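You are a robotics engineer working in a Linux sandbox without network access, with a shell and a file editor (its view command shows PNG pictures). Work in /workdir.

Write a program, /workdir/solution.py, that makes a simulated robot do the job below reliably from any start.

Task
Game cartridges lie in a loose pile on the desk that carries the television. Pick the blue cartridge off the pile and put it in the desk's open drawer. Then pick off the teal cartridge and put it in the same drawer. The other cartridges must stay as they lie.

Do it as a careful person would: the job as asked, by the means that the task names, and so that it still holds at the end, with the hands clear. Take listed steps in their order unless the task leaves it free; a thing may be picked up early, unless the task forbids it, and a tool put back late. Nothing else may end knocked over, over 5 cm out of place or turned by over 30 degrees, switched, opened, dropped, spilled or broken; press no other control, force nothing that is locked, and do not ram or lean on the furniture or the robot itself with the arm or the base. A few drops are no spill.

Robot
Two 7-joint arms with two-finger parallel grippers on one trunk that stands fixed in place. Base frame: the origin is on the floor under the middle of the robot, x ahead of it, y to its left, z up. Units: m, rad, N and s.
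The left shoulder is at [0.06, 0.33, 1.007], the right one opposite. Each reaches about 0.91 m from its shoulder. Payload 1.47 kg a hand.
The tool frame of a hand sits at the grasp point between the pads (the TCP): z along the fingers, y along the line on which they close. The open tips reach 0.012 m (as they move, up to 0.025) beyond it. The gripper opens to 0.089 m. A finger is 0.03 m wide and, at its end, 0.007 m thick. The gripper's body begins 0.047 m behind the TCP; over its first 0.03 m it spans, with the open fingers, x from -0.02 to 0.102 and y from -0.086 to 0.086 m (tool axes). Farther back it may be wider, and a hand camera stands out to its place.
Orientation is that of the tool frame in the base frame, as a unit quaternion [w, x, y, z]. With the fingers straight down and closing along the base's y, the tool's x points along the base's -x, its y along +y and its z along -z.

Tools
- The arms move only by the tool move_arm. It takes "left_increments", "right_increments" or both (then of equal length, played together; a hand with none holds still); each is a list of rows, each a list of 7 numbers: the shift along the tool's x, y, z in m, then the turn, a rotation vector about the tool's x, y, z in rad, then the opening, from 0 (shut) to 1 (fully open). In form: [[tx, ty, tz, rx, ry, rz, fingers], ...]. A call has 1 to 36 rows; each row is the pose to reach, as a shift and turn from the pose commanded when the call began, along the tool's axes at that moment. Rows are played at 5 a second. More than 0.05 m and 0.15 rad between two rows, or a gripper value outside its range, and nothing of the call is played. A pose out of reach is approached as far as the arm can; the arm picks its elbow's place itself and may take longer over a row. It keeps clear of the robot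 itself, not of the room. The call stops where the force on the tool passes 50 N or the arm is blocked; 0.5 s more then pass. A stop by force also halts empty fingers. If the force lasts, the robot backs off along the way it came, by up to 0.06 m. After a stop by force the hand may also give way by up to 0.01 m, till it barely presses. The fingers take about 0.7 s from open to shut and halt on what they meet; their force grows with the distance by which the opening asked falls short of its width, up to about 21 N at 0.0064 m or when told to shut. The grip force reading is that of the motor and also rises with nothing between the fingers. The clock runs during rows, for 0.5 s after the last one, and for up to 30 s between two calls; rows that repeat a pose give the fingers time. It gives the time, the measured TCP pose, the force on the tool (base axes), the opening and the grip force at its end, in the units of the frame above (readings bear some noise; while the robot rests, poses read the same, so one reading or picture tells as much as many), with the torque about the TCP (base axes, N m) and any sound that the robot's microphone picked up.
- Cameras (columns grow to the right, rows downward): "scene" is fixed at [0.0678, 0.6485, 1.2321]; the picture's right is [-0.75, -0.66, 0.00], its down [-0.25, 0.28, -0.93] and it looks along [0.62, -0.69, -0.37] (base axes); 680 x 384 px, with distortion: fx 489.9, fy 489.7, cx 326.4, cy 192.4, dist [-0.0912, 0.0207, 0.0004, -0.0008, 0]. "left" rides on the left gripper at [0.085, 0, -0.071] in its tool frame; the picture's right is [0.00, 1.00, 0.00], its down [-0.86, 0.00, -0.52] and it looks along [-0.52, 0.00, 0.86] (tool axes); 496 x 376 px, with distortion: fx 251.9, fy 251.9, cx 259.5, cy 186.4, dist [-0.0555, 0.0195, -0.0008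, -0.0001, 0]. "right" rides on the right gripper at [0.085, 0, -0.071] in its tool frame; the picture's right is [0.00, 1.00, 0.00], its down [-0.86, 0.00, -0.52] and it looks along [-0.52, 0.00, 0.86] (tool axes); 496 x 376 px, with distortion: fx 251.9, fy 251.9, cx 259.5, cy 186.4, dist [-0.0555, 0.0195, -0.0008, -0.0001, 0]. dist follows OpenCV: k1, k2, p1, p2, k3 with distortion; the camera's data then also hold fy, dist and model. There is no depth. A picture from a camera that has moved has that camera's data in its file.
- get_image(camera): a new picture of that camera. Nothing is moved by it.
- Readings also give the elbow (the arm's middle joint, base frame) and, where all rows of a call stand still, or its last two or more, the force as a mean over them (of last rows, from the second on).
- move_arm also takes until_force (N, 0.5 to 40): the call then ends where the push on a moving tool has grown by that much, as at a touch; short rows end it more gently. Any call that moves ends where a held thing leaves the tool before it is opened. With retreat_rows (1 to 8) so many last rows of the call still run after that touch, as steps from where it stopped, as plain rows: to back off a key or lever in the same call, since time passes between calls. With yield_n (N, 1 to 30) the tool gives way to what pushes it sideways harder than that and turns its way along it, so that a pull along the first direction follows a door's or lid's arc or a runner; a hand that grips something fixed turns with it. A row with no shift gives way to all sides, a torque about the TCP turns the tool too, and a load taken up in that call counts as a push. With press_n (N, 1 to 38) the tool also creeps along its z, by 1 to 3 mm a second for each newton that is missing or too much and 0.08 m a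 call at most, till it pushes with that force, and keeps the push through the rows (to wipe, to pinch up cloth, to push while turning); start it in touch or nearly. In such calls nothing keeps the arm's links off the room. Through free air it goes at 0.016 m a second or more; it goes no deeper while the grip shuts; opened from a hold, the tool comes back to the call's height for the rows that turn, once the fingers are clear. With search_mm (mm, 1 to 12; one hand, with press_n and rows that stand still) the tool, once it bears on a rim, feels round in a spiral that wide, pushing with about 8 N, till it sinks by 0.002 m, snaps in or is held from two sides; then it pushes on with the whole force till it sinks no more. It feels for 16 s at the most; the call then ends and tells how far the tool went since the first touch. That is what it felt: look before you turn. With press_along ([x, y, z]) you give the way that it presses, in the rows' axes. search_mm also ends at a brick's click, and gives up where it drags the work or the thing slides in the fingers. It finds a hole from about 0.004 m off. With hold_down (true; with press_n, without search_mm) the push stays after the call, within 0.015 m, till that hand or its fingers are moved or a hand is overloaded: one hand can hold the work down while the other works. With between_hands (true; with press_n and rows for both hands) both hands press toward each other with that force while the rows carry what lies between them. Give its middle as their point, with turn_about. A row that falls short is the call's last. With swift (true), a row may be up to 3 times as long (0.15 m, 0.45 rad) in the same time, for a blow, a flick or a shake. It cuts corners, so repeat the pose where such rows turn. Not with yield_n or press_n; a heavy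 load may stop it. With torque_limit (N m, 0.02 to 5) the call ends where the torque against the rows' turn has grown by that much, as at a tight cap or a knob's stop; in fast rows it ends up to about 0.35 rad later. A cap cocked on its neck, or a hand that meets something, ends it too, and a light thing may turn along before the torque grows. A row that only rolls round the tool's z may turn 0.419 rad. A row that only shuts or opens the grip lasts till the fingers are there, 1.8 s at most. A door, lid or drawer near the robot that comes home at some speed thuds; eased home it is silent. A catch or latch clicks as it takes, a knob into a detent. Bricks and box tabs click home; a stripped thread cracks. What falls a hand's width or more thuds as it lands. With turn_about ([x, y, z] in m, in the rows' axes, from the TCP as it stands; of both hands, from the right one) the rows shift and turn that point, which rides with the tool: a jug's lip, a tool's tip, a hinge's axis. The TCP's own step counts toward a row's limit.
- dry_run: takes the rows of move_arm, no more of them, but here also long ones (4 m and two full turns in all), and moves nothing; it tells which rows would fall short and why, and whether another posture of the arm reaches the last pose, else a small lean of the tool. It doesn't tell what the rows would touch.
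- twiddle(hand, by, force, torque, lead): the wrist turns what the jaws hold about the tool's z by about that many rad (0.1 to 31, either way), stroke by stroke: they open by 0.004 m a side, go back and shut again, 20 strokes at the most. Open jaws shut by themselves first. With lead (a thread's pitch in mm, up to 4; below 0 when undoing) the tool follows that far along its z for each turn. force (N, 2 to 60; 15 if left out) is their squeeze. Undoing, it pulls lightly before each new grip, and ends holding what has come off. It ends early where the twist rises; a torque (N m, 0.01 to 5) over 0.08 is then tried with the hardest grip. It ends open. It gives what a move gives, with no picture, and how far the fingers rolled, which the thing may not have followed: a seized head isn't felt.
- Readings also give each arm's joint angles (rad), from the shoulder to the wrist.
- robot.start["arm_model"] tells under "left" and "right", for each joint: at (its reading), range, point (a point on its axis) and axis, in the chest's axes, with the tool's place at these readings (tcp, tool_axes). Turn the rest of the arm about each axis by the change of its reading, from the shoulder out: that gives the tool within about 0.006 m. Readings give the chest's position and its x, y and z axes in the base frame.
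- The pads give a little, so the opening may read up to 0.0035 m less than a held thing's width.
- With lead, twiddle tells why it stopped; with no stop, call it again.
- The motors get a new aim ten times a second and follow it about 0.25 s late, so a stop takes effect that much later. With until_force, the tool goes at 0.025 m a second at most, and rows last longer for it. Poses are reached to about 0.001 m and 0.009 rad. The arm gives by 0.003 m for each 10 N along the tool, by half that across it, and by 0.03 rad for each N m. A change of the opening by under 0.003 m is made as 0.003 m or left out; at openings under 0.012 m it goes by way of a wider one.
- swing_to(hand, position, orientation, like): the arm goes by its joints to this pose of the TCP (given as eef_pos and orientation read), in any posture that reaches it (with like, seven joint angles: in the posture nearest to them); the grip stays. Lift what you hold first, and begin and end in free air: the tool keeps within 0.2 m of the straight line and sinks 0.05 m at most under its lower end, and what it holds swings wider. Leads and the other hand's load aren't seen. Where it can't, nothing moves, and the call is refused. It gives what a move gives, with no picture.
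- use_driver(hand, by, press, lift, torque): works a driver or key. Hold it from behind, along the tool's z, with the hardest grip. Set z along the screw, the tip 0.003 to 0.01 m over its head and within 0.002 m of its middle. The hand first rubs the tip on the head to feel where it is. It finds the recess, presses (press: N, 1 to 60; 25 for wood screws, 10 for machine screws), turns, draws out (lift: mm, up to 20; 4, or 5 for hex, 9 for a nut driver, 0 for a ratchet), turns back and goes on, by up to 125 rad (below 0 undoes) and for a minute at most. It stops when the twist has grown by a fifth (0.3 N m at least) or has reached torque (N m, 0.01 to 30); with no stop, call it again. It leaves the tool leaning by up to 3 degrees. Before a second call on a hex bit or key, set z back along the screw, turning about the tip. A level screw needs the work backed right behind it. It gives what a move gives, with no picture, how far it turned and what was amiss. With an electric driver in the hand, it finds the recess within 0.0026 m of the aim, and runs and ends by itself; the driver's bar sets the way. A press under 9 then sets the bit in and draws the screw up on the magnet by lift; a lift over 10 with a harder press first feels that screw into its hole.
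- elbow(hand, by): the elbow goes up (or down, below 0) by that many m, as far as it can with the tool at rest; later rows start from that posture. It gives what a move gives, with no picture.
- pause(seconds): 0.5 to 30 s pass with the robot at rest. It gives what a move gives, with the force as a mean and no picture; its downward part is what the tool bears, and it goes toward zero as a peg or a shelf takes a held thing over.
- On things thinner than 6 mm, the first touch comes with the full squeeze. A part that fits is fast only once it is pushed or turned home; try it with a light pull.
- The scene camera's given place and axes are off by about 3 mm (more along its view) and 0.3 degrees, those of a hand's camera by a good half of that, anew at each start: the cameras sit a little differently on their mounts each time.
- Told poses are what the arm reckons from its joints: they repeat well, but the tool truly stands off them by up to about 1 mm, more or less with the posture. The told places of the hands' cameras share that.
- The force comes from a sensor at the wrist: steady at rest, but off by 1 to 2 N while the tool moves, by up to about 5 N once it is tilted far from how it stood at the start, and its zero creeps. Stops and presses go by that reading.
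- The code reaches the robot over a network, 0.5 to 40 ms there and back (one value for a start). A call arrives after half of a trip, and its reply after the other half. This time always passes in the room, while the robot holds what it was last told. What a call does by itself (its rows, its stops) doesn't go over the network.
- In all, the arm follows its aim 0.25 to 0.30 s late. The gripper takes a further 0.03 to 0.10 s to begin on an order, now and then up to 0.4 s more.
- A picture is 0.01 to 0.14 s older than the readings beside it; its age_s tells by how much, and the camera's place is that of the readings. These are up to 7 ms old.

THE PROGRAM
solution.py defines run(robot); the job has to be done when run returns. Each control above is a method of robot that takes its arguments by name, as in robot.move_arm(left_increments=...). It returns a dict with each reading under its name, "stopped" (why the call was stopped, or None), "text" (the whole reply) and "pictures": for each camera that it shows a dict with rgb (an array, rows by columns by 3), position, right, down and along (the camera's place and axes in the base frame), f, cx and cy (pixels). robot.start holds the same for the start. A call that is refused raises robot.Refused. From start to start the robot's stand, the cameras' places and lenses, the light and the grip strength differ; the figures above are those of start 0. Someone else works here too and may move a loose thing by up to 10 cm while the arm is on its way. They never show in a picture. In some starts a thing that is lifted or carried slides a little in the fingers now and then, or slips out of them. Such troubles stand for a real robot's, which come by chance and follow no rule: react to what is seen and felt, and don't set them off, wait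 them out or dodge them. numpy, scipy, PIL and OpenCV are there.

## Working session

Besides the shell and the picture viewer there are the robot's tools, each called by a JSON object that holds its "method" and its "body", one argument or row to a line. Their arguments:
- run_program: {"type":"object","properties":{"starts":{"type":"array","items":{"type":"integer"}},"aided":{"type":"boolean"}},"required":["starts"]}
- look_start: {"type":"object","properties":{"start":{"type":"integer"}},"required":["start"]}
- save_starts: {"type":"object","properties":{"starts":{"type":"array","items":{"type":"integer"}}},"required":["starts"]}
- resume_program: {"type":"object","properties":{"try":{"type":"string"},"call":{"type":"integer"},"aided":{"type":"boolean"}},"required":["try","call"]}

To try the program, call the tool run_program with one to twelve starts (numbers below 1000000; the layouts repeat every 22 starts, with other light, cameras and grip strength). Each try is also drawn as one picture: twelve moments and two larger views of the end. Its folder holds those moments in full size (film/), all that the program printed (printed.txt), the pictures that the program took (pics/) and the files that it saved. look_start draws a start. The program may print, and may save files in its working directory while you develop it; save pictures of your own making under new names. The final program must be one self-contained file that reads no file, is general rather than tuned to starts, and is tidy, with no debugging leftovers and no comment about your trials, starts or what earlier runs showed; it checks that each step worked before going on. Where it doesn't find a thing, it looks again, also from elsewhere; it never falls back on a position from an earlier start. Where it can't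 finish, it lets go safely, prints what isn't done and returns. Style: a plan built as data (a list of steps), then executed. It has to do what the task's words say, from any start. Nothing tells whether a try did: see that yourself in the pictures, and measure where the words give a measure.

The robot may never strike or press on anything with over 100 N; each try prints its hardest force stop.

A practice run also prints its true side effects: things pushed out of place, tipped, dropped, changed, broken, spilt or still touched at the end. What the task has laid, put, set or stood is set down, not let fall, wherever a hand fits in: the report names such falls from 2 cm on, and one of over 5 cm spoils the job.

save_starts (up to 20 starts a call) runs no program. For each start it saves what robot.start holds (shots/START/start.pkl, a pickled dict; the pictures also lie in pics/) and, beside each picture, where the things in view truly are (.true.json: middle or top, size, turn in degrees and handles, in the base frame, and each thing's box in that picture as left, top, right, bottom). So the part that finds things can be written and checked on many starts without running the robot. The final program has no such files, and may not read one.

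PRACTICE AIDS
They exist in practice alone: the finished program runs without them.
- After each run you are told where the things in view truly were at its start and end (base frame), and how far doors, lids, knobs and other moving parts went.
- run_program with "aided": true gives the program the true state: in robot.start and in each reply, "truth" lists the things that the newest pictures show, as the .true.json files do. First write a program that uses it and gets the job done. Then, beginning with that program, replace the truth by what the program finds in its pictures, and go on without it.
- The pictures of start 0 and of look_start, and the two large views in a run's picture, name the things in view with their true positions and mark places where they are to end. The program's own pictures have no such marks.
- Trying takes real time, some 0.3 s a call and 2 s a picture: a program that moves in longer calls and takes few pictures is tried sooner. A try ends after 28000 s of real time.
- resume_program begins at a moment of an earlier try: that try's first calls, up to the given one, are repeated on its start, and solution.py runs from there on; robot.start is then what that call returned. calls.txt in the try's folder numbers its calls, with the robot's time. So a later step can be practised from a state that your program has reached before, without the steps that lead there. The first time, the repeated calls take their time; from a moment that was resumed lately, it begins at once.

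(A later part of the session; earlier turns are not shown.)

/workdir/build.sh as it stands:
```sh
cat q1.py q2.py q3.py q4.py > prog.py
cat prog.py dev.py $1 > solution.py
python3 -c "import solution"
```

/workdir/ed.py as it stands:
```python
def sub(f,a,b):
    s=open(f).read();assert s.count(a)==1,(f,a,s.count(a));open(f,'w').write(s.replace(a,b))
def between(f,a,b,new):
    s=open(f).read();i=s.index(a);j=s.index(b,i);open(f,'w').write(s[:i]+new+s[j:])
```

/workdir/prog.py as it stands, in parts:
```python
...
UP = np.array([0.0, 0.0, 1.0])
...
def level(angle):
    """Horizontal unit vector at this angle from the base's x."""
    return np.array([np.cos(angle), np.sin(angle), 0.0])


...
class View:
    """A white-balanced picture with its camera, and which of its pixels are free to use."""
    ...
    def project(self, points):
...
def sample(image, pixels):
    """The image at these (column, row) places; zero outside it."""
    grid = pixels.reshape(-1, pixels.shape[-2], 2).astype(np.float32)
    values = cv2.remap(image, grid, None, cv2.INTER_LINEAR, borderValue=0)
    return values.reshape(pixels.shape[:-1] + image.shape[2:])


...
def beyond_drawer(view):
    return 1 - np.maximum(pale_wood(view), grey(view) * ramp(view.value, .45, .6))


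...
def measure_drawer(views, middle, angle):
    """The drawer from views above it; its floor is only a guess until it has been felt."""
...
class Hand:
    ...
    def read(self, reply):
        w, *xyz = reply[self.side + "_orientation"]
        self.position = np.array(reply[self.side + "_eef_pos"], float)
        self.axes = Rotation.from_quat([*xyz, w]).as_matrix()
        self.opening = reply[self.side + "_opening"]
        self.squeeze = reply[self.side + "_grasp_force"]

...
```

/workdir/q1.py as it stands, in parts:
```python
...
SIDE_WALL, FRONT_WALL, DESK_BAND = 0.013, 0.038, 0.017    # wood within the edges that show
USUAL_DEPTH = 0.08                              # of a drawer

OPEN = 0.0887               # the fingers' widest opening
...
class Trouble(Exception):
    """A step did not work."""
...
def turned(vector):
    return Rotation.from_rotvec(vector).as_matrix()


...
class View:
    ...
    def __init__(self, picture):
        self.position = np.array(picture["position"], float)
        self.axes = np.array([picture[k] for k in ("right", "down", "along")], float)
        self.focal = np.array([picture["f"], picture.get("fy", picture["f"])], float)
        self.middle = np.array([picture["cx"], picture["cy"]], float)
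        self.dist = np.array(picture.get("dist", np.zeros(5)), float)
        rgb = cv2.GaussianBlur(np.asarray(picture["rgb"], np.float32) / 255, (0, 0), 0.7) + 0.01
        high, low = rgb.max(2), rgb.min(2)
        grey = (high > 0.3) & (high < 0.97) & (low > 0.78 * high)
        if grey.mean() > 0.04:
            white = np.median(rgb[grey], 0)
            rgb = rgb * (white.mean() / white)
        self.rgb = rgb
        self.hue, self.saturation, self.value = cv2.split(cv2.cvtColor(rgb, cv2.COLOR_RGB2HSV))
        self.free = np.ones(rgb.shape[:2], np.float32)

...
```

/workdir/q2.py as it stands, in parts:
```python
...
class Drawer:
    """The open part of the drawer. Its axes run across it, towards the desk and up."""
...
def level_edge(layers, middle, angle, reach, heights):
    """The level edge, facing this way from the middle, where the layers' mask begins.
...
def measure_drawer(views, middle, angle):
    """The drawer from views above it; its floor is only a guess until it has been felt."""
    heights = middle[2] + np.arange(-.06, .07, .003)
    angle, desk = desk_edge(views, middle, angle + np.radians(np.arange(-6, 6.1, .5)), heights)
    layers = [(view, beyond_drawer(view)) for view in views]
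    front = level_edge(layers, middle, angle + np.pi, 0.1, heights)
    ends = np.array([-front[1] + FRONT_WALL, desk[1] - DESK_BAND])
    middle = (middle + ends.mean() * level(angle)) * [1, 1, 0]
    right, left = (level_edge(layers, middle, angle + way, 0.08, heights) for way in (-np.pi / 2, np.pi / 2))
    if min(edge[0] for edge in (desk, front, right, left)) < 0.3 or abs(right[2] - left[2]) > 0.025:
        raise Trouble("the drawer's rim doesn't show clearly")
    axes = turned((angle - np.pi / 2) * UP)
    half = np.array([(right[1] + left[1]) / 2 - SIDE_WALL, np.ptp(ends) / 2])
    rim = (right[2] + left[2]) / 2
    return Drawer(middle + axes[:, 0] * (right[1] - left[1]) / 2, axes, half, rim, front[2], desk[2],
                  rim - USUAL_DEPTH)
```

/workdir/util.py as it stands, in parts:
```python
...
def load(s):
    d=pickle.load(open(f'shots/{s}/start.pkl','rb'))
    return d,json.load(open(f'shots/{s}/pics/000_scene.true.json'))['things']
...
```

```bash
cd /workdir && grep -v TRUE runs/018_start111/log.txt | cut -c1-260 | sed -n 1,100p; grep -h "> measure_drawer" runs/016_start45/log.txt runs/012_start23/log.txt runs/012_start26/log.txt
```

```text
STEP get_ready ()
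  l get_ready/rise t1.9 [0.4358, 0.2475, 1.1499] op 0.0889 0.0 F [0.0, 0.1, -0.2] q [1.3, -0.4, -0.8, 1.8, -0.3, 1.7, -2.6] cpu 0.0 
  l get_ready/swing t4.8 [0.4498, 0.3709, 1.1498] op 0.0889 0.1 F [-0.3, 0.1, 0.0] q [-0.5, -0.7, -0.0, 2.5, 1.2, 1.1, -1.6] cpu 0.0 
  r get_ready/rise t6.1 [0.3635, -0.1442, 1.1498] op 0.0889 0.0 F [0.2, 0.2, -0.1] q [1.1, -0.4, -0.4, 1.9, -0.2, 1.6, -2.4] cpu 0.0 
  r get_ready/swing t8.6 [0.4496, -0.3706, 1.1497] op 0.0889 0.2 F [0.1, 0.7, 0.2] q [-0.5, -0.7, -0.0, 2.5, 1.2, 1.1, -1.6] cpu 0.0 
STEP find_pile ()
STEP withdraw ()
  pic 0 scene find_pile/survey cpu 0.0
  pic 1 left find_pile/survey cpu 0.0
  pic 2 right find_pile/survey cpu 0.0
  > spot_cartridge [0.7351, -0.0188, 0.8327] yaw45.5 sl0.0 sc0.72
STEP find_drawer ()
STEP withdraw ()
  l find_drawer/nearest_hand/use/swing t12.4 [0.6066, 0.2276, 0.9757] op 0.0889 0.1 F [0.0, 0.4, 0.0] q [0.1, -0.0, 0.1, 2.3, -0.0, 0.2, 0.0] cpu 1.0 
  l find_drawer/swing t14.6 [0.6442, 0.3368, 1.0349] op 0.0889 0.1 F [0.0, 0.1, 0.0] q [-0.3, 0.1, 0.2, 1.9, 0.7, 0.8, -1.3] cpu 0.0 
  pic 3 left find_drawer cpu 0.0
  l find_drawer/swing t16.0 [0.5498, 0.2332, 1.0342] op 0.0889 0.1 F [0.1, -0.1, -0.4] q [0.1, -0.3, 0.0, 2.3, 0.7, 0.6, -1.1] cpu 0.0 
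  pic 4 left find_drawer cpu 0.0
  l find_drawer/swing t17.6 [0.6575, 0.2309, 1.0458] op 0.0889 0.1 F [0.3, 0.0, 0.1] q [0.5, 0.2, -0.4, 1.7, 0.4, 1.0, -0.8] cpu 0.0 
  pic 5 left find_drawer cpu 0.0
  > measure_drawer (array([0.676, 0.209, 0.   ]), array([0.188, 0.114]), np.float64(-41.4), array([0.752, 0.703, 0.793]))
STEP feel_floor ()
  l feel_floor/come_down t22.9 [0.7212, 0.3294, 0.7761] op 0.0889 0.2 F [-0.2, -0.1, 0.2] q [0.8, 0.9, -0.8, 1.9, 0.1, 0.1, 0.9] cpu 0.5 
  l feel_floor/lower t26.4 [0.7215, 0.3286, 0.7376] op 0.0889 0.1 F [0.8, -0.2, 0.2] q [0.8, 1.0, -0.8, 1.8, 0.1, 0.1, 1.0] cpu 0.0 stopped in row 15 (left hand): the force on the tool changed by as muc
  l feel_floor/rise t28.6 [0.7204, 0.3288, 0.8932] op 0.0889 0.1 F [0.1, 0.0, 0.1] q [0.9, 0.7, -0.9, 1.9, 0.1, 0.3, 0.9] cpu 0.0 
TROUBLE feel_floor the drawer's floor isn't where it should be
STEP recover ()
  l recover/let_go/fingers t30.1 [0.7204, 0.3288, 0.8931] op 0.0889 0.1 F [0.0, 0.3, 0.0] q [0.9, 0.7, -0.9, 1.9, 0.1, 0.3, 0.9] cpu 0.0 
STEP withdraw ()
  l withdraw/rise t31.7 [0.7206, 0.329, 0.962] op 0.0889 0.0 F [0.2, 0.3, 0.2] q [1.0, 0.6, -1.0, 1.8, 0.0, 0.5, 0.8] cpu 0.0 
  l withdraw/swing t35.2 [0.4501, 0.3698, 1.1502] op 0.0889 0.1 F [0.2, 0.2, -0.2] q [-0.5, -0.7, -0.0, 2.5, 1.2, 1.1, -1.6] cpu 0.0 
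STEP find_pile ()
STEP withdraw ()
  pic 6 scene find_pile/survey cpu 0.0
  l find_pile/survey/swing t36.9 [0.4502, 0.3699, 1.1501] op 0.0889 0.0 F [-0.4, 0.2, 0.3] q [-0.1, -1.0, -0.0, 2.8, 0.9, 0.3, -1.0] cpu 0.0 
  pic 7 left find_pile/survey cpu 0.0
  r find_pile/survey/swing t38.1 [0.4503, -0.37, 1.1504] op 0.0889 0.1 F [0.0, 1.0, 0.1] q [-0.2, -0.4, -0.4, 2.3, 1.0, 1.4, -1.8] cpu 0.0 
  pic 8 right find_pile/survey cpu 0.0
  > spot_cartridge [0.7339, -0.0187, 0.8329] yaw46.6 sl0.0 sc0.76
STEP find_drawer ()
STEP withdraw ()
  l find_drawer/nearest_hand/use/swing t41.0 [0.608, 0.2287, 0.9763] op 0.0889 0.0 F [0.0, 0.2, -0.1] q [0.1, -0.0, 0.0, 2.3, 0.0, 0.2, -0.0] cpu 0.9 
  l find_drawer/swing t43.2 [0.6477, 0.3385, 1.0342] op 0.0889 0.1 F [0.0, 0.2, 0.1] q [-0.3, 0.1, 0.2, 1.9, 0.7, 0.8, -1.3] cpu 0.0 
  pic 9 left find_drawer cpu 0.0
  l find_drawer/swing t44.5 [0.5515, 0.2358, 1.0343] op 0.0889 0.1 F [0.2, 0.0, 0.2] q [0.1, -0.3, 0.0, 2.3, 0.7, 0.7, -1.1] cpu 0.0 
  pic 10 left find_drawer cpu 0.0
  l find_drawer/swing t46.0 [0.6586, 0.2322, 1.0453] op 0.0889 0.0 F [-0.1, -0.1, 0.3] q [0.4, 0.2, -0.4, 1.7, 0.4, 1.0, -0.8] cpu 0.0 
  pic 11 left find_drawer cpu 0.0
  > measure_drawer (array([0.676, 0.211, 0.   ]), array([0.187, 0.112]), np.float64(-41.6), array([0.754, 0.703, 0.802]))
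STEP feel_floor ()
  l feel_floor/come_down t51.3 [0.7227, 0.3287, 0.7785] op 0.0889 0.1 F [0.1, 0.0, 0.0] q [0.8, 0.9, -0.8, 1.9, 0.2, 0.1, 0.9] cpu 0.5 
  l feel_floor/lower t55.3 [0.7231, 0.3276, 0.7335] op 0.0889 0.0 F [0.0, -0.1, 0.0] q [0.8, 1.1, -0.8, 1.8, 0.2, 0.1, 0.9] cpu 0.0 stopped in row 18 (left hand): the force on the tool changed by as muc
  l feel_floor/rise t57.5 [0.7222, 0.3286, 0.8932] op 0.0889 0.0 F [0.0, 0.3, 0.1] q [0.9, 0.7, -1.0, 1.9, 0.1, 0.3, 0.8] cpu 0.0 
TROUBLE feel_floor the drawer's floor isn't where it should be
STEP recover ()
  l recover/let_go/fingers t59.0 [0.7222, 0.3286, 0.893] op 0.0889 0.1 F [0.1, 0.2, -0.1] q [0.9, 0.7, -1.0, 1.9, 0.1, 0.3, 0.8] cpu 0.0 
STEP withdraw ()
  l withdraw/rise t60.5 [0.7218, 0.3284, 0.9627] op 0.0889 0.0 F [0.2, 0.2, 0.1] q [1.0, 0.6, -1.0, 1.8, 0.1, 0.5, 0.8] cpu 0.0 
  l withdraw/swing t64.0 [0.4496, 0.3692, 1.1496] op 0.0889 0.1 F [0.1, 0.0, -0.1] q [-0.5, -0.7, -0.0, 2.5, 1.2, 1.1, -1.6] cpu 0.0 
STEP find_pile ()
STEP withdraw ()
  pic 12 scene find_pile/survey cpu 0.0
  l find_pile/survey/swing t65.3 [0.4499, 0.3699, 1.1505] op 0.0889 0.1 F [-0.1, 0.0, -0.5] q [-0.2, -0.4, -0.4, 2.3, 1.0, 1.4, -1.8] cpu 0.0 
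  pic 13 left find_pile/survey cpu 0.0
  r find_pile/survey/swing t67.5 [0.45, -0.3702, 1.1504] op 0.0889 0.1 F [0.2, 0.0, 0.4] q [-0.1, -1.0, -0.0, 2.8, 0.8, 0.3, -1.0] cpu 0.0 
  pic 14 right find_pile/survey cpu 0.0
  > spot_cartridge [0.737, -0.0177, 0.8327] yaw44.1 sl0.0 sc0.68
STEP find_drawer ()
STEP withdraw ()
  l find_drawer/nearest_hand/use/swing t71.3 [0.5994, 0.2137, 0.9755] op 0.0889 0.1 F [-0.1, 0.0, -0.1] q [0.2, -0.0, 0.0, 2.3, 0.0, 0.2, -0.0] cpu 1.0 
  l find_drawer/swing t73.5 [0.637, 0.3214, 1.035] op 0.0889 0.0 F [0.1, 0.2, 0.2] q [0.0, 0.0, -0.1, 2.0, 0.7, 0.8, -1.3] cpu 0.0 
  pic 15 left find_drawer cpu 0.0
  l find_drawer/swing t75.5 [0.543, 0.2173, 1.0348] op 0.0889 0.1 F [0.2, 0.0, 0.2] q [0.1, -0.3, 0.0, 2.4, 0.7, 0.6, -1.1] cpu 0.0 
  pic 16 left find_drawer cpu 0.0
  l find_drawer/swing t77.8 [0.6493, 0.2154, 1.0464] op 0.0889 0.2 F [-0.3, 0.2, 0.1] q [0.5, 0.2, -0.4, 1.7, 0.3, 1.0, -0.8] cpu 0.0 
  pic 17 left find_drawer cpu 0.0
  > measure_drawer (array([0.679, 0.209, 0.   ]), array([0.188, 0.109]), np.float64(-41.6), array([0.752, 0.745, 0.799]))
STEP feel_floor ()
  l feel_floor/come_down t83.2 [0.7516, 0.304, 0.7755] op 0.0889 0.1 F [0.2, 0.1, 0.1] q [0.8, 1.1, -0.8, 1.6, 0.1, 0.4, 1.2] cpu 0.5 
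  l feel_floor/lower t89.5 [0.7527, 0.3042, 0.697] op 0.0889 0.1 F [0.3, -0.1, 0.3] q [0.7, 1.2, -0.8, 1.5, 0.1, 0.3, 1.2] cpu 0.0 stopped in row 29 (left hand): the force on the tool changed by as muc
  l feel_floor/rise t91.8 [0.7512, 0.3046, 0.8924] op 0.0889 0.0 F [0.0, 0.2, 0.1] q [0.9, 0.9, -0.9, 1.6, 0.0, 0.6, 1.1] cpu 0.0 
STEP find ('blue',)
STEP withdraw ()
  l withdraw/rise t94.1 [0.7519, 0.3033, 0.9627] op 0.0889 0.1 F [-0.1, 0.3, -0.1] q [0.9, 0.8, -1.0, 1.5, 0.0, 0.7, 1.0] cpu 0.0 
  l withdraw/swing t97.9 [0.4498, 0.3698, 1.1497] op 0.0889 0.0 F [0.2, 0.0, -0.3] q [-0.5, -0.7, -0.0, 2.5, 1.2, 1.1, -1.6] cpu 0.0 
  r find/locate/close_views/nearest_hand/use/swing t100.2 [0.6746, -0.0465, 0.9754] op 0.0889 0.0 F [0.1, 0.3, 0.2] q [0.8, 0.4, -0.3, 1.8, 0.3, 0.4, -0.2] cpu 0.0 
  r find/locate/close_views t101.8 [0.6137, -0.0748, 0.9138] op 0.0889 0.0 F [0.2, 0.6, 0.1] q [0.5, 0.3, -0.0, 2.2, 0.5, -0.1, -0.4] cpu 0.0 
  pic 18 right find/locate/close_views cpu 0.0
  r find/locate/close_views t103.4 [0.6698, -0.0102, 0.927] op 0.0889 0.0 F [0.1, 0.3, 0.1] q [0.8, 0.5, -0.4, 1.8, 0.3, 0.3, -0.2] cpu 0.0 
  pic 19 right find/locate/close_views cpu 0.0
  r find/locate/close_views t104.8 [0.6991, -0.073, 0.9271] op 0.0889 0.0 F [0.3, 0.5, 0.1] q [0.6, 0.5, -0.3, 1.8, 0.4, 0.3, -0.3] cpu 0.0 
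  pic 20 right find/locate/close_views cpu 0.0
  > measure_cartridge [0.7372, -0.0184, 0.8329] yaw44.8 sl0.0 sc0.97
  > measure_support [0.7324, -0.0227, 0.8209] yaw44.7 sl0.0 sc0.29
STEP ease_out ('blue',)
  > choose [(16, 'r'), (16, 'r'), (16, 'r'), (16, 'r'), (16, 'r')]
  r ease_out/take/come_down t110.7 [0.7372, -0.0189, 0.8949] op 0.0889 0.1 F [0.2, 0.4, 0.2] q [0.3, 0.7, 0.1, 1.5, 0.6, 0.3, -0.9] cpu 3.8 
  pic 21 right ease_out/take/confirm cpu 0.0
  > follow_cartridge [0.7363, -0.0186, 0.8329] yaw45.0 sl0.0 sc0.88
  r ease_out/take/feel_top/fingers t112.7 [0.7372, -0.0187, 0.8942] op 0.0439 0.1 F [0.2, 0.3, -0.1] q [0.3, 0.7, 0.1, 1.5, 0.6, 0.3, -0.9] cpu 0.1 
  > measure_drawer (array([0.681, 0.208, 0.   ]), array([0.187, 0.108]), np.float64(-41.7), array([0.754, 0.764, 0.797]))
  > measure_drawer (array([0.68 , 0.211, 0.   ]), array([0.188, 0.108]), np.float64(-41.6), array([0.752, 0.763, 0.802]))
  > measure_drawer (array([0.678, 0.209, 0.   ]), array([0.187, 0.107]), np.float64(-42.2), array([0.754, 0.77 , 0.797]))
```

```bash
cd /workdir; grep -H "> measure_drawer" runs/*/log.txt | sed 's/runs\///; s/log.txt:  > measure_drawer//; s/array//g; s/np.float64//' | cut -c1-130; python3 - <<'EOF'
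import pickle,numpy as np,cv2
from prog import *
L=pickle.load(open('runs/018_start111/log.pkl','rb'))
mid=np.array([0.698,0.192,0]);v=level(np.radians(-42));u=level(np.radians(48))
ims=[]
for i in (3,4,5):
    V=View(L[i]['pic']);im=np.ascontiguousarray(L[i]['pic']['rgb'][:,:,::-1])
    m=cv2.cvtColor(np.uint8(beyond_drawer(V)*255),cv2.COLOR_GRAY2BGR)
    print('eye v,u,z',np.round([(V.position-mid)@v,(V.position-mid)@u,V.position[2]],3))
    ims.append(np.vstack([im,m]))
cv2.imwrite('d111.png',np.hstack(ims))
EOF
```

```text
008_start0/ (([0.787, 0.174, 0.   ]), ([0.187, 0.107]), (-42.1), ([0.753, 0.764, 0.8  ]))
009_start0/ (([0.786, 0.172, 0.   ]), ([0.189, 0.108]), (-42.1), ([0.748, 0.76 , 0.796]))
009_start1/ (([0.681, 0.208, 0.   ]), ([0.187, 0.107]), (-41.6), ([0.752, 0.769, 0.796]))
010_start10/ (([0.717, 0.171, 0.   ]), ([0.187, 0.108]), (-42.0), ([0.755, 0.764, 0.8  ]))
010_start13/ (([0.716, 0.173, 0.   ]), ([0.185, 0.107]), (-41.6), ([0.758, 0.767, 0.8  ]))
010_start14/ (([0.716, 0.174, 0.   ]), ([0.187, 0.105]), (-41.6), ([0.751, 0.772, 0.802]))
010_start5/ (([0.716, 0.171, 0.   ]), ([0.187, 0.106]), (-41.9), ([0.753, 0.768, 0.801]))
010_start6/ (([0.786, 0.174, 0.   ]), ([0.187, 0.108]), (-42.0), ([0.755, 0.762, 0.801]))
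010_start8/ (([0.718, 0.172, 0.   ]), ([0.187, 0.107]), (-41.8), ([0.751, 0.767, 0.794]))
011_start0/ (([0.787, 0.173, 0.   ]), ([0.191, 0.108]), (-42.1), ([0.745, 0.761, 0.797]))
011_start1/ (([0.681, 0.208, 0.   ]), ([0.187, 0.107]), (-41.5), ([0.751, 0.769, 0.796]))
011_start12/ (([0.716, 0.172, 0.   ]), ([0.187, 0.108]), (-41.8), ([0.758, 0.767, 0.803]))
011_start13/ (([0.717, 0.174, 0.   ]), ([0.187, 0.107]), (-41.5), ([0.754, 0.769, 0.799]))
011_start15/ (([0.716, 0.172, 0.   ]), ([0.186, 0.106]), (-41.8), ([0.753, 0.772, 0.796]))
011_start4/ (([0.679, 0.21 , 0.   ]), ([0.188, 0.108]), (-41.9), ([0.751, 0.763, 0.799]))
011_start5/ (([0.716, 0.172, 0.   ]), ([0.19 , 0.106]), (-41.8), ([0.747, 0.768, 0.801]))
011_start7/ (([0.681, 0.208, 0.   ]), ([0.189, 0.108]), (-41.8), ([0.751, 0.766, 0.799]))
012_start0/ (([0.785, 0.171, 0.   ]), ([0.189, 0.107]), (-42.1), ([0.75 , 0.763, 0.799]))
012_start20/ (([0.716, 0.17 , 0.   ]), ([0.188, 0.109]), (-41.6), ([0.759, 0.768, 0.801]))
012_start21/ (([0.718, 0.175, 0.   ]), ([0.187, 0.109]), (-41.6), ([0.757, 0.768, 0.795]))
012_start22/ (([0.786, 0.173, 0.   ]), ([0.185, 0.108]), (-41.8), ([0.759, 0.765, 0.798]))
012_start23/ (([0.68 , 0.211, 0.   ]), ([0.188, 0.108]), (-41.6), ([0.752, 0.763, 0.802]))
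012_start24/ (([0.716, 0.171, 0.   ]), ([0.187, 0.109]), (-41.9), ([0.756, 0.764, 0.797]))
012_start25/ (([0.787, 0.176, 0.   ]), ([0.188, 0.108]), (-41.9), ([0.751, 0.763, 0.799]))
012_start26/ (([0.678, 0.209, 0.   ]), ([0.187, 0.107]), (-42.2), ([0.754, 0.77 , 0.797]))
012_start27/ (([0.717, 0.17 , 0.   ]), ([0.189, 0.106]), (-41.7), ([0.75 , 0.772, 0.802]))
012_start28/ (([0.785, 0.173, 0.   ]), ([0.187, 0.108]), (-41.9), ([0.752, 0.764, 0.794]))
013_start29/ (([0.682, 0.207, 0.   ]), ([0.186, 0.108]), (-41.6), ([0.755, 0.763, 0.799]))
013_start30/ (([0.716, 0.174, 0.   ]), ([0.188, 0.107]), (-41.4), ([0.752, 0.767, 0.8  ]))
013_start31/ (([0.716, 0.174, 0.   ]), ([0.186, 0.106]), (-41.7), ([0.754, 0.769, 0.799]))
013_start32/ (([0.714, 0.175, 0.   ]), ([0.186, 0.106]), (-41.7), ([0.754, 0.764, 0.803]))
013_start33/ (([0.713, 0.174, 0.   ]), ([0.187, 0.105]), (-41.8), ([0.75 , 0.768, 0.801]))
013_start34/ (([0.716, 0.174, 0.   ]), ([0.187, 0.109]), (-41.4), ([0.757, 0.768, 0.798]))
013_start35/ (([0.714, 0.172, 0.   ]), ([0.188, 0.106]), (-42.1), ([0.75 , 0.767, 0.803]))
014_start36/ (([0.715, 0.171, 0.   ]), ([0.188, 0.108]), (-41.9), ([0.75 , 0.764, 0.797]))
014_start37/ (([0.716, 0.172, 0.   ]), ([0.188, 0.106]), (-41.4), ([0.752, 0.765, 0.804]))
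014_start38/ (([0.718, 0.174, 0.   ]), ([0.187, 0.107]), (-41.8), ([0.756, 0.768, 0.804]))
014_start39/ (([0.713, 0.173, 0.   ]), ([0.186, 0.106]), (-41.9), ([0.756, 0.768, 0.804]))
015_start31/ (([0.715, 0.173, 0.   ]), ([0.188, 0.106]), (-41.7), ([0.75 , 0.769, 0.799]))
015_start34/ (([0.714, 0.172, 0.   ]), ([0.187, 0.107]), (-41.3), ([0.757, 0.771, 0.804]))
015_start36/ (([0.715, 0.171, 0.   ]), ([0.188, 0.107]), (-41.9), ([0.75 , 0.762, 0.801]))
015_start37/ (([0.717, 0.172, 0.   ]), ([0.188, 0.106]), (-41.5), ([0.752, 0.768, 0.804]))
016_start44/ (([0.787, 0.174, 0.   ]), ([0.187, 0.108]), (-41.9), ([0.756, 0.765, 0.801]))
016_start45/ (([0.681, 0.208, 0.   ]), ([0.187, 0.108]), (-41.7), ([0.754, 0.764, 0.797]))
016_start47/ (([0.786, 0.174, 0.   ]), ([0.188, 0.105]), (-41.9), ([0.746, 0.764, 0.8  ]))
016_start50/ (([0.787, 0.172, 0.   ]), ([0.187, 0.108]), (-41.9), ([0.753, 0.764, 0.797]))
018_start111/ (([0.676, 0.209, 0.   ]), ([0.188, 0.114]), (-41.4), ([0.752, 0.703, 0.793]))
018_start111/ (([0.676, 0.211, 0.   ]), ([0.187, 0.112]), (-41.6), ([0.754, 0.703, 0.802]))
018_start111/ (([0.679, 0.209, 0.   ]), ([0.188, 0.109]), (-41.6), ([0.752, 0.745, 0.799]))
eye v,u,z [-0.113  0.072  1.143]
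eye v,u,z [-0.113 -0.068  1.143]
eye v,u,z [-0.003  0.002  1.143]
```

View /workdir/d111.png

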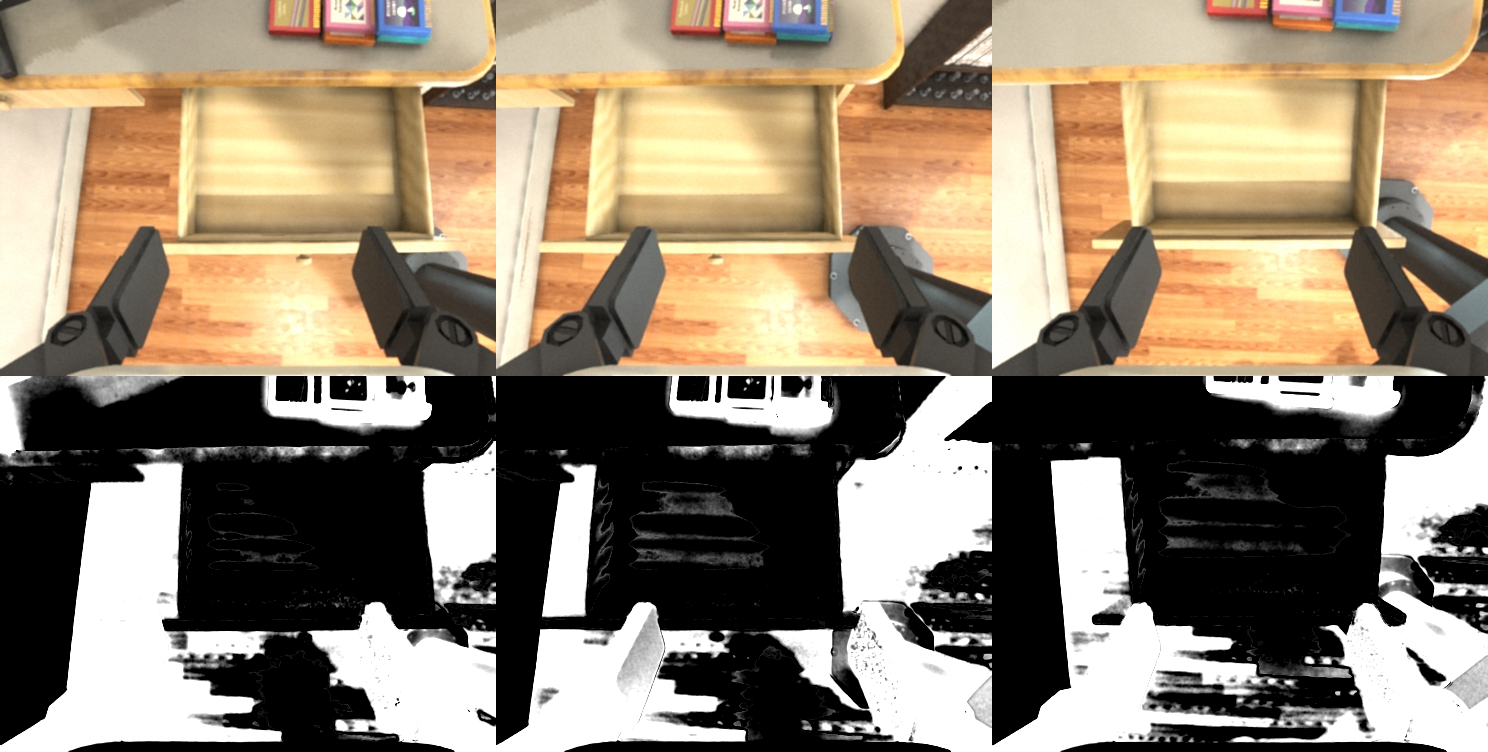

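```bash
cd /workdir && cat runs/017_start111/pics/012_left.json | head -c 700; echo; cat > dset.py <<'EOF'
import pickle,glob,json,re,os,numpy as np,cv2
from scipy.spatial.transform import Rotation
import prog as P
MID={0:(.804,.156),1:(.698,.192),2:(.733,.157)}
def lay(s): return 0 if s%22 in (0,3,6) else 1 if s%22 in (1,4,7) else 2
D=[];seen=set()
for r in sorted(glob.glob('runs/0*_start*')):
    s=int(r.split('start')[1]);n=int(r[5:8])
    if n<8: continue
    if os.path.exists(r+'/log.pkl'):
        L=[e for e in pickle.load(open(r+'/log.pkl','rb')) if e['tag'].endswith('find_drawer')]
        sets=[[e['pic'] for e in L[i:i+3]] for i in range(0,len(L)-2,3)]
    else:
        fs=sorted(glob.glob(r+'/pics/*.png'))[6:9];ps=[]
        for f in fs:
            p=json.load(open(f[:-4]+'.json'));p['rgb']=cv2.imread(f)[:,:,::-1].copy();ps.append(p)
        sets=[ps]
    for k,ps in enumerate(sets):
        if (s,k) in seen and s!=111: continue
        seen.add((s,k));D.append((r[5:]+'.%d'%k,np.array(MID[lay(s)]),ps))
pickle.dump(D,open('dset.pkl','wb'));print(len(D))
EOF
python3 dset.py; cat > dstat.py <<'EOF'
import pickle,numpy as np,cv2
from prog import *
v=level(np.radians(-42));u=level(np.radians(48))
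for name,m,ps in pickle.load(open('dset.pkl','rb')):
    m=np.r_[m,0];out=[]
    for what,vv,z in (('front',-.158,.768),('beyond',-.185,.768),('inside',-.03,.678)):
        H=[];S=[];W=[]
        for p in ps:
            V=View(p);px=V.project(m+vv*v+np.linspace(-.1,.1,40)[:,None]*u+z*UP)
            H+=list(sample(V.hue,px));S+=list(sample(V.saturation,px));W+=list(sample(V.value,px))
        out.append('%s h%s s%.2f v%.2f'%(what,np.percentile(H,[10,50,90]).round().astype(int).tolist(),np.median(S),np.median(W)))
    print(name[4:].ljust(11),' | '.join(out))
EOF
python3 dstat.py
```

```text
{"position": [0.6629, 0.3213, 1.1447], "right": [-0.6777, -0.7354, 0.0025], "down": [-0.731, 0.673, -0.1128], "along": [0.0812, -0.0783, -0.9936], "f": 251.9, "cx": 259.5, "cy": 186.4, "fy": 251.9, "dist": [-0.0555, 0.0195, -0.0008, -0.0001, 0], "model": "radial", "age_s": 0.127}
51
start0.0    front h[35, 38, 39] s0.20 v0.74 | beyond h[22, 25, 30] s0.39 v0.64 | inside h[41, 42, 43] s0.21 v0.69
start1.0    front h[35, 36, 38] s0.20 v0.77 | beyond h[21, 26, 29] s0.39 v0.68 | inside h[38, 40, 42] s0.21 v0.69
start10.0   front h[33, 36, 38] s0.21 v0.69 | beyond h[21, 25, 27] s0.40 v0.60 | inside h[37, 40, 41] s0.24 v0.57
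start13.0   front h[34, 36, 38] s0.21 v0.75 | beyond h[22, 25, 28] s0.39 v0.65 | inside h[38, 39, 41] s0.23 v0.65
start14.0   front h[34, 36, 38] s0.21 v0.75 | beyond h[20, 25, 28] s0.39 v0.65 | inside h[38, 39, 41] s0.21 v0.67
start5.0    front h[34, 35, 37] s0.21 v0.83 | beyond h[20, 25, 28] s0.38 v0.70 | inside h[38, 39, 41] s0.23 v0.70
start6.0    front h[35, 36, 37] s0.22 v0.74 | beyond h[21, 26, 29] s0.39 v0.70 | inside h[37, 39, 41] s0.25 v0.59
start8.0    front h[34, 36, 39] s0.21 v0.68 | beyond h[21, 25, 31] s0.39 v0.58 | inside h[38, 40, 42] s0.23 v0.59
start12.0   front h[35, 36, 37] s0.22 v0.90 | beyond h[21, 26, 28] s0.40 v0.79 | inside h[38, 39, 40] s0.23 v0.76
start15.0   front h[35, 35, 37] s0.21 v0.83 | beyond h[21, 25, 28] s0.38 v0.73 | inside h[38, 39, 40] s0.23 v0.67
start4.0    front h[35, 37, 40] s0.21 v0.81 | beyond h[20, 26, 32] s0.38 v0.79 | inside h[39, 41, 43] s0.21 v0.81
start7.0    front h[33, 35, 37] s0.21 v0.69 | beyond h[20, 26, 29] s0.39 v0.63 | inside h[38, 40, 42] s0.22 v0.65
start20.0   front h[36, 37, 40] s0.21 v0.85 | beyond h[22, 26, 29] s0.41 v0.75 | inside h[38, 39, 40] s0.23 v0.79
start21.0   front h[36, 37, 42] s0.21 v0.83 | beyond h[21, 25, 29] s0.38 v0.74 | inside h[38, 41, 42] s0.22 v0.74
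start22.0   front h[34, 36, 37] s0.23 v0.60 | beyond h[21, 26, 28] s0.39 v0.61 | inside h[36, 39, 40] s0.25 v0.54
start23.0   front h[35, 36, 46] s0.21 v0.88 | beyond h[20, 26, 31] s0.40 v0.81 | inside h[39, 39, 40] s0.21 v0.84
start24.0   front h[36, 38, 39] s0.21 v0.81 | beyond h[22, 26, 29] s0.38 v0.74 | inside h[39, 40, 41] s0.23 v0.69
start25.0   front h[34, 37, 40] s0.22 v0.80 | beyond h[22, 26, 29] s0.37 v0.82 | inside h[36, 39, 41] s0.25 v0.68
start26.0   front h[35, 36, 39] s0.24 v0.70 | beyond h[21, 27, 32] s0.40 v0.73 | inside h[38, 40, 42] s0.22 v0.77
start27.0   front h[34, 36, 38] s0.22 v0.74 | beyond h[21, 25, 28] s0.39 v0.66 | inside h[37, 40, 41] s0.25 v0.60
start28.0   front h[35, 36, 37] s0.23 v0.72 | beyond h[21, 26, 30] s0.39 v0.67 | inside h[38, 40, 41] s0.25 v0.60
start29.0   front h[34, 36, 38] s0.19 v0.83 | beyond h[19, 25, 27] s0.37 v0.71 | inside h[38, 40, 41] s0.21 v0.75
start30.0   front h[34, 36, 37] s0.22 v0.82 | beyond h[21, 26, 28] s0.39 v0.70 | inside h[38, 39, 41] s0.23 v0.67
start31.0   front h[35, 36, 37] s0.21 v0.68 | beyond h[21, 26, 28] s0.39 v0.59 | inside h[38, 40, 41] s0.23 v0.59
start32.0   front h[34, 36, 38] s0.21 v0.85 | beyond h[21, 26, 30] s0.40 v0.74 | inside h[38, 40, 41] s0.21 v0.78
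start33.0   front h[35, 37, 39] s0.20 v0.83 | beyond h[21, 25, 29] s0.37 v0.71 | inside h[39, 40, 42] s0.22 v0.69
start34.0   front h[34, 36, 37] s0.22 v0.73 | beyond h[21, 26, 29] s0.38 v0.69 | inside h[38, 39, 40] s0.21 v0.77
start35.0   front h[33, 36, 37] s0.21 v0.82 | beyond h[21, 25, 29] s0.39 v0.68 | inside h[37, 40, 41] s0.22 v0.71
start36.0   front h[35, 37, 39] s0.21 v0.68 | beyond h[22, 25, 208] s0.42 v0.58 | inside h[38, 41, 42] s0.23 v0.60
start37.0   front h[34, 35, 37] s0.21 v0.81 | beyond h[21, 25, 28] s0.39 v0.70 | inside h[37, 39, 40] s0.24 v0.66
start38.0   front h[33, 36, 38] s0.21 v0.73 | beyond h[21, 25, 28] s0.39 v0.62 | inside h[37, 40, 42] s0.24 v0.64
start39.0   front h[34, 36, 37] s0.21 v0.80 | beyond h[21, 25, 29] s0.38 v0.69 | inside h[38, 40, 41] s0.23 v0.67
start44.0   front h[34, 36, 37] s0.22 v0.70 | beyond h[21, 26, 30] s0.40 v0.68 | inside h[36, 39, 41] s0.25 v0.59
start45.0   front h[33, 36, 38] s0.21 v0.75 | beyond h[20, 26, 28] s0.38 v0.67 | inside h[38, 40, 42] s0.21 v0.68
start47.0   front h[35, 36, 38] s0.22 v0.67 | beyond h[20, 26, 29] s0.39 v0.61 | inside h[37, 40, 41] s0.24 v0.52
start50.0   front h[35, 36, 37] s0.23 v0.72 | beyond h[21, 25, 29] s0.40 v0.66 | inside h[37, 39, 41] s0.26 v0.59
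start110.0  front h[34, 36, 38] s0.22 v0.78 | beyond h[20, 26, 29] s0.39 v0.73 | inside h[37, 39, 41] s0.24 v0.63
start111.0  front h[84, 99, 196] s0.09 v0.99 | beyond h[26, 39, 91] s0.29 v0.93 | inside h[42, 82, 86] s0.15 v0.98
start112.0  front h[35, 36, 38] s0.21 v0.74 | beyond h[21, 25, 27] s0.40 v0.62 | inside h[37, 40, 42] s0.23 v0.63
start113.0  front h[35, 37, 38] s0.22 v0.69 | beyond h[21, 25, 28] s0.39 v0.65 | inside h[36, 39, 41] s0.26 v0.57
start114.0  front h[37, 38, 39] s0.20 v0.87 | beyond h[21, 26, 29] s0.37 v0.78 | inside h[39, 40, 41] s0.21 v0.81
start115.0  front h[35, 36, 41] s0.22 v0.73 | beyond h[23, 26, 33] s0.39 v0.62 | inside h[38, 40, 43] s0.24 v0.62
start116.0  front h[34, 36, 37] s0.23 v0.70 | beyond h[21, 26, 30] s0.38 v0.71 | inside h[36, 39, 41] s0.25 v0.61
start117.0  front h[33, 36, 37] s0.21 v0.75 | beyond h[21, 25, 29] s0.38 v0.67 | inside h[38, 40, 42] s0.22 v0.69
start118.0  front h[35, 36, 37] s0.21 v0.80 | beyond h[23, 25, 28] s0.38 v0.74 | inside h[38, 39, 40] s0.25 v0.66
start119.0  front h[34, 36, 39] s0.24 v0.66 | beyond h[21, 26, 31] s0.39 v0.69 | inside h[37, 39, 42] s0.24 v0.63
start120.0  front h[34, 36, 37] s0.21 v0.72 | beyond h[20, 25, 28] s0.38 v0.62 | inside h[37, 40, 41] s0.22 v0.62
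start121.0  front h[36, 39, 40] s0.21 v0.80 | beyond h[22, 26, 29] s0.38 v0.71 | inside h[39, 40, 41] s0.23 v0.71
start111.0  front h[86, 102, 182] s0.09 v0.99 | beyond h[26, 40, 92] s0.29 v0.93 | inside h[42, 83, 87] s0.15 v0.98
start111.1  front h[62, 86, 174] s0.13 v0.98 | beyond h[25, 32, 62] s0.34 v0.93 | inside h[41, 57, 73] s0.16 v0.93
start111.2  front h[53, 81, 211] s0.13 v0.95 | beyond h[25, 31, 136] s0.33 v0.92 | inside h[40, 49, 106] s0.18 v0.93
```

```bash
cd /workdir && cat > dbench.py <<'EOF'
import pickle,sys,numpy as np,cv2
from multiprocessing import Pool
import prog as P
v=P.level(np.radians(-42));u=P.level(np.radians(48))
D=pickle.load(open('dset.pkl','rb'))
def one(a):
    i,gain=a;name,m,ps=D[i];m=np.r_[m,0];rng=np.random.default_rng(i)
    if gain!=1:
        if '111' in name: g=np.full(3,gain**.25)
        else:
            V=P.View(ps[0]);px=V.project(m-.158*v+np.linspace(-.1,.1,40)[:,None]*u+.768*P.UP)
            g=gain*.8/np.median(P.sample(V.value,px))*np.array([1.04,1,.95])**rng.uniform(-1,1.5)
        ps=[dict(p,rgb=np.uint8(np.clip(p['rgb']*g,0,255))) for p in ps]
    C=[];f=P.level_edge
    def le(*a):
        r=f(*a);C.append(r[0]);return r
    P.level_edge=le
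    try:d=P.measure_drawer([P.View(p) for p in ps],m-.03*v+rng.uniform(-.015,.015,3)*[1,1,0]+.762*P.UP,np.radians(-42+rng.uniform(-3,3)))
    except P.Trouble as e:return name,None,np.round([max(C[:25])]+C[25:],2)
    finally:P.level_edge=f
    c=d.middle-m
    return name,np.array([c@u,d.half[0]-.187,c@v-d.half[1]+.131,c@v+d.half[1]-.083,d.rim-.754,d.front-.767,d.top-.8])*1000,np.round([max(C[:25])]+C[25:],2)
if __name__=='__main__':
    with Pool(8) as p:
        for gain in map(float,sys.argv[1:] or (1,.6,1.25,1.4,1.55)):
            R=p.map(one,[(i,gain) for i in range(len(D))]);E=np.array([e for n,e,c in R if e is not None])
            print('gain',gain,'refused',len(R)-len(E),'min',E.min(0).round(),'max',E.max(0).round(),'contrast min',np.min([c for n,e,c in R],0))
            bad=[(n,e,c) for n,e,c in R if e is None or np.abs(e).max()>13]
            for n,e,c in bad[:6]:print('   ',n,None if e is None else e.round(),c)
            print('    bad',len(bad))
EOF
nproc; time python3 dbench.py
```

```text
2
gain 1.0 refused 0 min [-2. -1. -4. -5. -8. -5. -8.] max [ 5.  3.  9.  4.  5. 58.  4.] contrast min [0.95 0.46 0.84 0.87]
    018_start111.0 [-2.  0.  9.  2.  1. 58. -5.] [0.96 0.46 0.9  0.87]
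    018_start111.1 [-2.  1.  8.  1. -2. 52. -2.] [0.98 0.56 0.89 0.93]
    018_start111.2 [-1.  2.  9.  2. -4. 52. -5.] [0.95 0.58 0.84 0.9 ]
    bad 3
gain 0.6 refused 4 min [ -2.  -2.  -7.  -5.  -7. -47.  -5.] max [ 4.  3.  9.  4.  5. 58.  4.] contrast min [0.16 0.23 0.32 0.42]
    011_start15.0 None [0.16 0.49 0.68 0.82]
    012_start22.0 None [0.17 0.59 0.74 0.77]
    012_start23.0 None [0.22 0.67 0.85 0.92]
    017_start115.0 None [0.17 0.23 0.32 0.42]
    017_start118.0 [  2.  -1.  -7.   4.   5. -47.   1.] [0.99 0.66 0.86 0.87]
    018_start111.0 [-2.  2.  9.  2. -5. 58. -5.] [0.96 0.48 0.9  0.88]
    bad 7
gain 1.25 refused 7 min [ -3.  -1. -88. -19.  -5. -65.  -8.] max [ 3.  3.  9.  4.  7. 64. 31.] contrast min [0.31 0.2  0.43 0.37]
    010_start14.0 [  1.   0.  -8.   3.  -2. -44.  -8.] [0.82 0.6  0.91 0.91]
    010_start5.0 [-1.  0.  8.  1.  1. 37.  1.] [0.99 0.45 0.91 0.92]
    010_start6.0 None [0.9  0.23 0.85 0.71]
    011_start15.0 [  0.   0.  -2. -19.  -1.   1.  31.] [0.65 0.34 0.83 0.8 ]
    011_start4.0 [  0.   3. -12.   1.  -4. -53.  -2.] [0.85 0.46 0.89 0.82]
    012_start21.0 [ 3.  1.  1.  2.  4. 22.  1.] [0.96 0.33 0.84 0.61]
    bad 24
gain 1.4 refused 25 min [ -3.  -1. -13.  -2.  -5. -65.  -5.] max [ 2.  3.  9.  5.  7. 55.  4.] contrast min [0.32 0.15 0.28 0.25]
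    010_start14.0 [-0.  1.  6. -1. -2. 43.  1.] [0.98 0.32 0.95 0.76]
    010_start5.0 None [0.98 0.27 0.88 0.8 ]
    010_start6.0 None [0.91 0.17 0.41 0.41]
    010_start8.0 [-1. -1.  6.  1.  1. 25. -5.] [0.97 0.41 0.92 0.9 ]
    011_start15.0 None [0.93 0.21 0.74 0.6 ]
    011_start4.0 None [0.95 0.25 0.81 0.7 ]
    bad 38
gain 1.55 refused 35 min [ -3.  -1.  -6.  -2.  -4. -23.  -8.] max [ 3.  4.  9.  4.  5. 64.  7.] contrast min [0.37 0.16 0.25 0.27]
    008_start0.0 None [0.97 0.29 0.87 0.87]
    009_start1.0 [ 0.  1.  8. -1. -2. 55. -2.] [0.99 0.46 0.89 0.9 ]
    010_start10.0 None [0.97 0.19 0.54 0.47]
    010_start5.0 None [0.92 0.21 0.71 0.65]
    010_start6.0 None [0.89 0.29 0.25 0.4 ]
    010_start8.0 None [0.96 0.26 0.61 0.56]
    bad 45
real	0m56.865s
user	1m35.538s
sys	0m16.529s
```

```bash
cd /workdir && cp q1.py q1_v17.bak && cp q2.py q2_v17.bak && cat > e42.py <<'EOF'
from ed import *
sub('q1.py','''USUAL_DEPTH = 0.08                              # of a drawer
''','''USUAL_DEPTH, FRONT_RISE = 0.08, 0.015           # of a drawer's floor below its sides, and its front above them
''')
sub('q1.py','''            rgb = rgb * (white.mean() / white)
''','''            burnt = rgb > 0.98
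            rgb = rgb * (white.mean() / white)
            rgb = np.where(burnt, rgb.max(2, keepdims=True), rgb)
''')
between('q2.py','''    front = level_edge(layers, middle, angle + np.pi''','''    if min(edge[0]''','''    right, left = (level_edge(layers, middle, angle + way, 0.07, heights) for way in (-np.pi / 2, np.pi / 2))
    rim = (right[2] + left[2]) / 2
    middle = middle * [1, 1, 0] + (right[1] - left[1]) / 2 * level(angle - np.pi / 2)
    front = level_edge(layers, middle, angle + np.pi, (right[1] + left[1]) / 2, np.array([rim + FRONT_RISE]))
''')
s=open('q2.py').read();i=s.index('    if min(edge[0]')
open('q2.py','w').write(s[:i]+'''    if min(desk[0], right[0], left[0], 2 * front[0]) < 0.3 or abs(right[2] - left[2]) > 0.025:
        raise Trouble("the drawer's rim doesn't show clearly")
    ends = np.array([-front[1] + FRONT_WALL, desk[1] - DESK_BAND])
    half = np.array([(right[1] + left[1]) / 2 - SIDE_WALL, np.ptp(ends) / 2])
    return Drawer(middle + ends.mean() * level(angle), turned((angle - np.pi / 2) * UP), half,
                  rim, front[2], desk[2], rim - USUAL_DEPTH)
''')
EOF
python3 e42.py; sh build.sh; python3 dbench.py
```

```text
gain 1.0 refused 0 min [-3. -1. -4. -5. -8. -6. -8.] max [5. 2. 5. 4. 7. 9. 4.] contrast min [0.95 0.83 0.89 0.41]
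    bad 0
gain 0.6 refused 4 min [-2. -1. -4. -5. -7. -5. -5.] max [4. 3. 5. 4. 5. 7. 4.] contrast min [0.16 0.36 0.48 0.12]
    011_start15.0 None [0.16 0.67 0.84 0.41]
    012_start22.0 None [0.17 0.75 0.79 0.34]
    012_start23.0 None [0.22 0.87 0.92 0.62]
    017_start115.0 None [0.17 0.36 0.48 0.12]
    bad 4
gain 1.25 refused 1 min [ -3.  -1.  -6. -19.  -7.  -5. -17.] max [ 3.  3. 12. 11.  7.  9. 31.] contrast min [0.31 0.59 0.48 0.12]
    011_start15.0 [  0.   0.  -2. -19.  -1.   1.  31.] [0.65 0.83 0.8  0.34]
    012_start22.0 [  1.   1.  12.  11.   2.   4. -17.] [0.63 0.74 0.66 0.15]
    017_start115.0 [  3.   0.  -2. -15.  -1.   1.  25.] [0.31 0.75 0.69 0.33]
    017_start116.0 None [0.95 0.72 0.53 0.12]
    bad 4
gain 1.4 refused 4 min [  -3.   -2. -118.  -17.   -5.   -3.   -5.] max [ 4.  3.  3.  5.  7.  9. 28.] contrast min [0.32 0.31 0.32 0.14]
    010_start6.0 None [0.91 0.49 0.52 0.15]
    012_start21.0 None [0.95 0.65 0.47 0.14]
    012_start28.0 [  -2.    2. -118.   -3.   -5.   -3.    1.] [0.9  0.57 0.58 0.15]
    016_start44.0 None [0.97 0.71 0.7  0.15]
    016_start47.0 None [0.94 0.79 0.77 0.15]
    017_start115.0 [  4.   3.  -4. -17.  -5.  -3.  28.] [0.32 0.5  0.44 0.15]
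    bad 6
gain 1.55 refused 11 min [-4. -2. -2. -6. -5. -3. -8.] max [3. 4. 3. 5. 7. 9. 7.] contrast min [0.37 0.26 0.26 0.13]
    010_start6.0 None [0.89 0.26 0.37 0.22]
    012_start21.0 None [0.93 0.38 0.37 0.15]
    012_start22.0 None [0.89 0.29 0.33 0.3 ]
    012_start25.0 None [0.81 0.29 0.37 0.2 ]
    012_start26.0 None [0.92 0.28 0.36 0.19]
    012_start28.0 None [0.85 0.27 0.47 0.24]
    bad 11
```

```bash
cd /workdir && cat > dstat2.py <<'EOF'
import pickle,numpy as np,cv2
from prog import *
v=level(np.radians(-42));u=level(np.radians(48));R=[]
for name,m,ps in pickle.load(open('dset.pkl','rb')):
    m=np.r_[m,0];p=ps[0];V=View(p);raw=cv2.GaussianBlur(np.float32(p['rgb'])/255,(0,0),.7)+.01
    px=V.project(m+.13*v+np.linspace(.05,.25,40)[:,None]*u+.8*UP);c=np.median(sample(raw,px),0);b=np.median(sample(V.rgb,px),0)
    hi,lo=raw.max(2),raw.min(2);g=(hi>.3)&(hi<.97)&(lo>.78*hi)
    R.append((round(float(1-c.min()/c.max()),3),name[4:],c.round(2).tolist(),'after %.2f'%(1-b.min()/b.max()),'share %.2f'%g.mean()))
R.sort()
for r in R[:5]+R[25:26]+R[-8:]:print(r[0],r[1],np.round(r[2],2),*r[3:])
EOF
python3 dstat2.py
```

```text
0.053 start114.0 [0.48 0.5  0.47] after 0.01 share 0.28
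0.082 start32.0 [0.56 0.56 0.52] after 0.02 share 0.26
0.089 start35.0 [0.5  0.5  0.46] after 0.01 share 0.27
0.099 start8.0 [0.47 0.46 0.42] after 0.01 share 0.28
0.1 start24.0 [0.49 0.48 0.44] after 0.01 share 0.27
0.144 start44.0 [0.47 0.45 0.4 ] after 0.00 share 0.24
0.19 start22.0 [0.46 0.44 0.38] after 0.00 share 0.23
0.192 start10.0 [0.46 0.43 0.37] after 0.01 share 0.23
0.199 start7.0 [0.48 0.44 0.38] after 0.00 share 0.21
0.201 start23.0 [0.63 0.59 0.5 ] after 0.01 share 0.21
0.202 start27.0 [0.46 0.43 0.37] after 0.01 share 0.22
0.208 start119.0 [0.5  0.47 0.4 ] after 0.03 share 0.19
0.22 start115.0 [0.47 0.43 0.37] after 0.03 share 0.15
0.225 start26.0 [0.52 0.47 0.4 ] after 0.03 share 0.13
```

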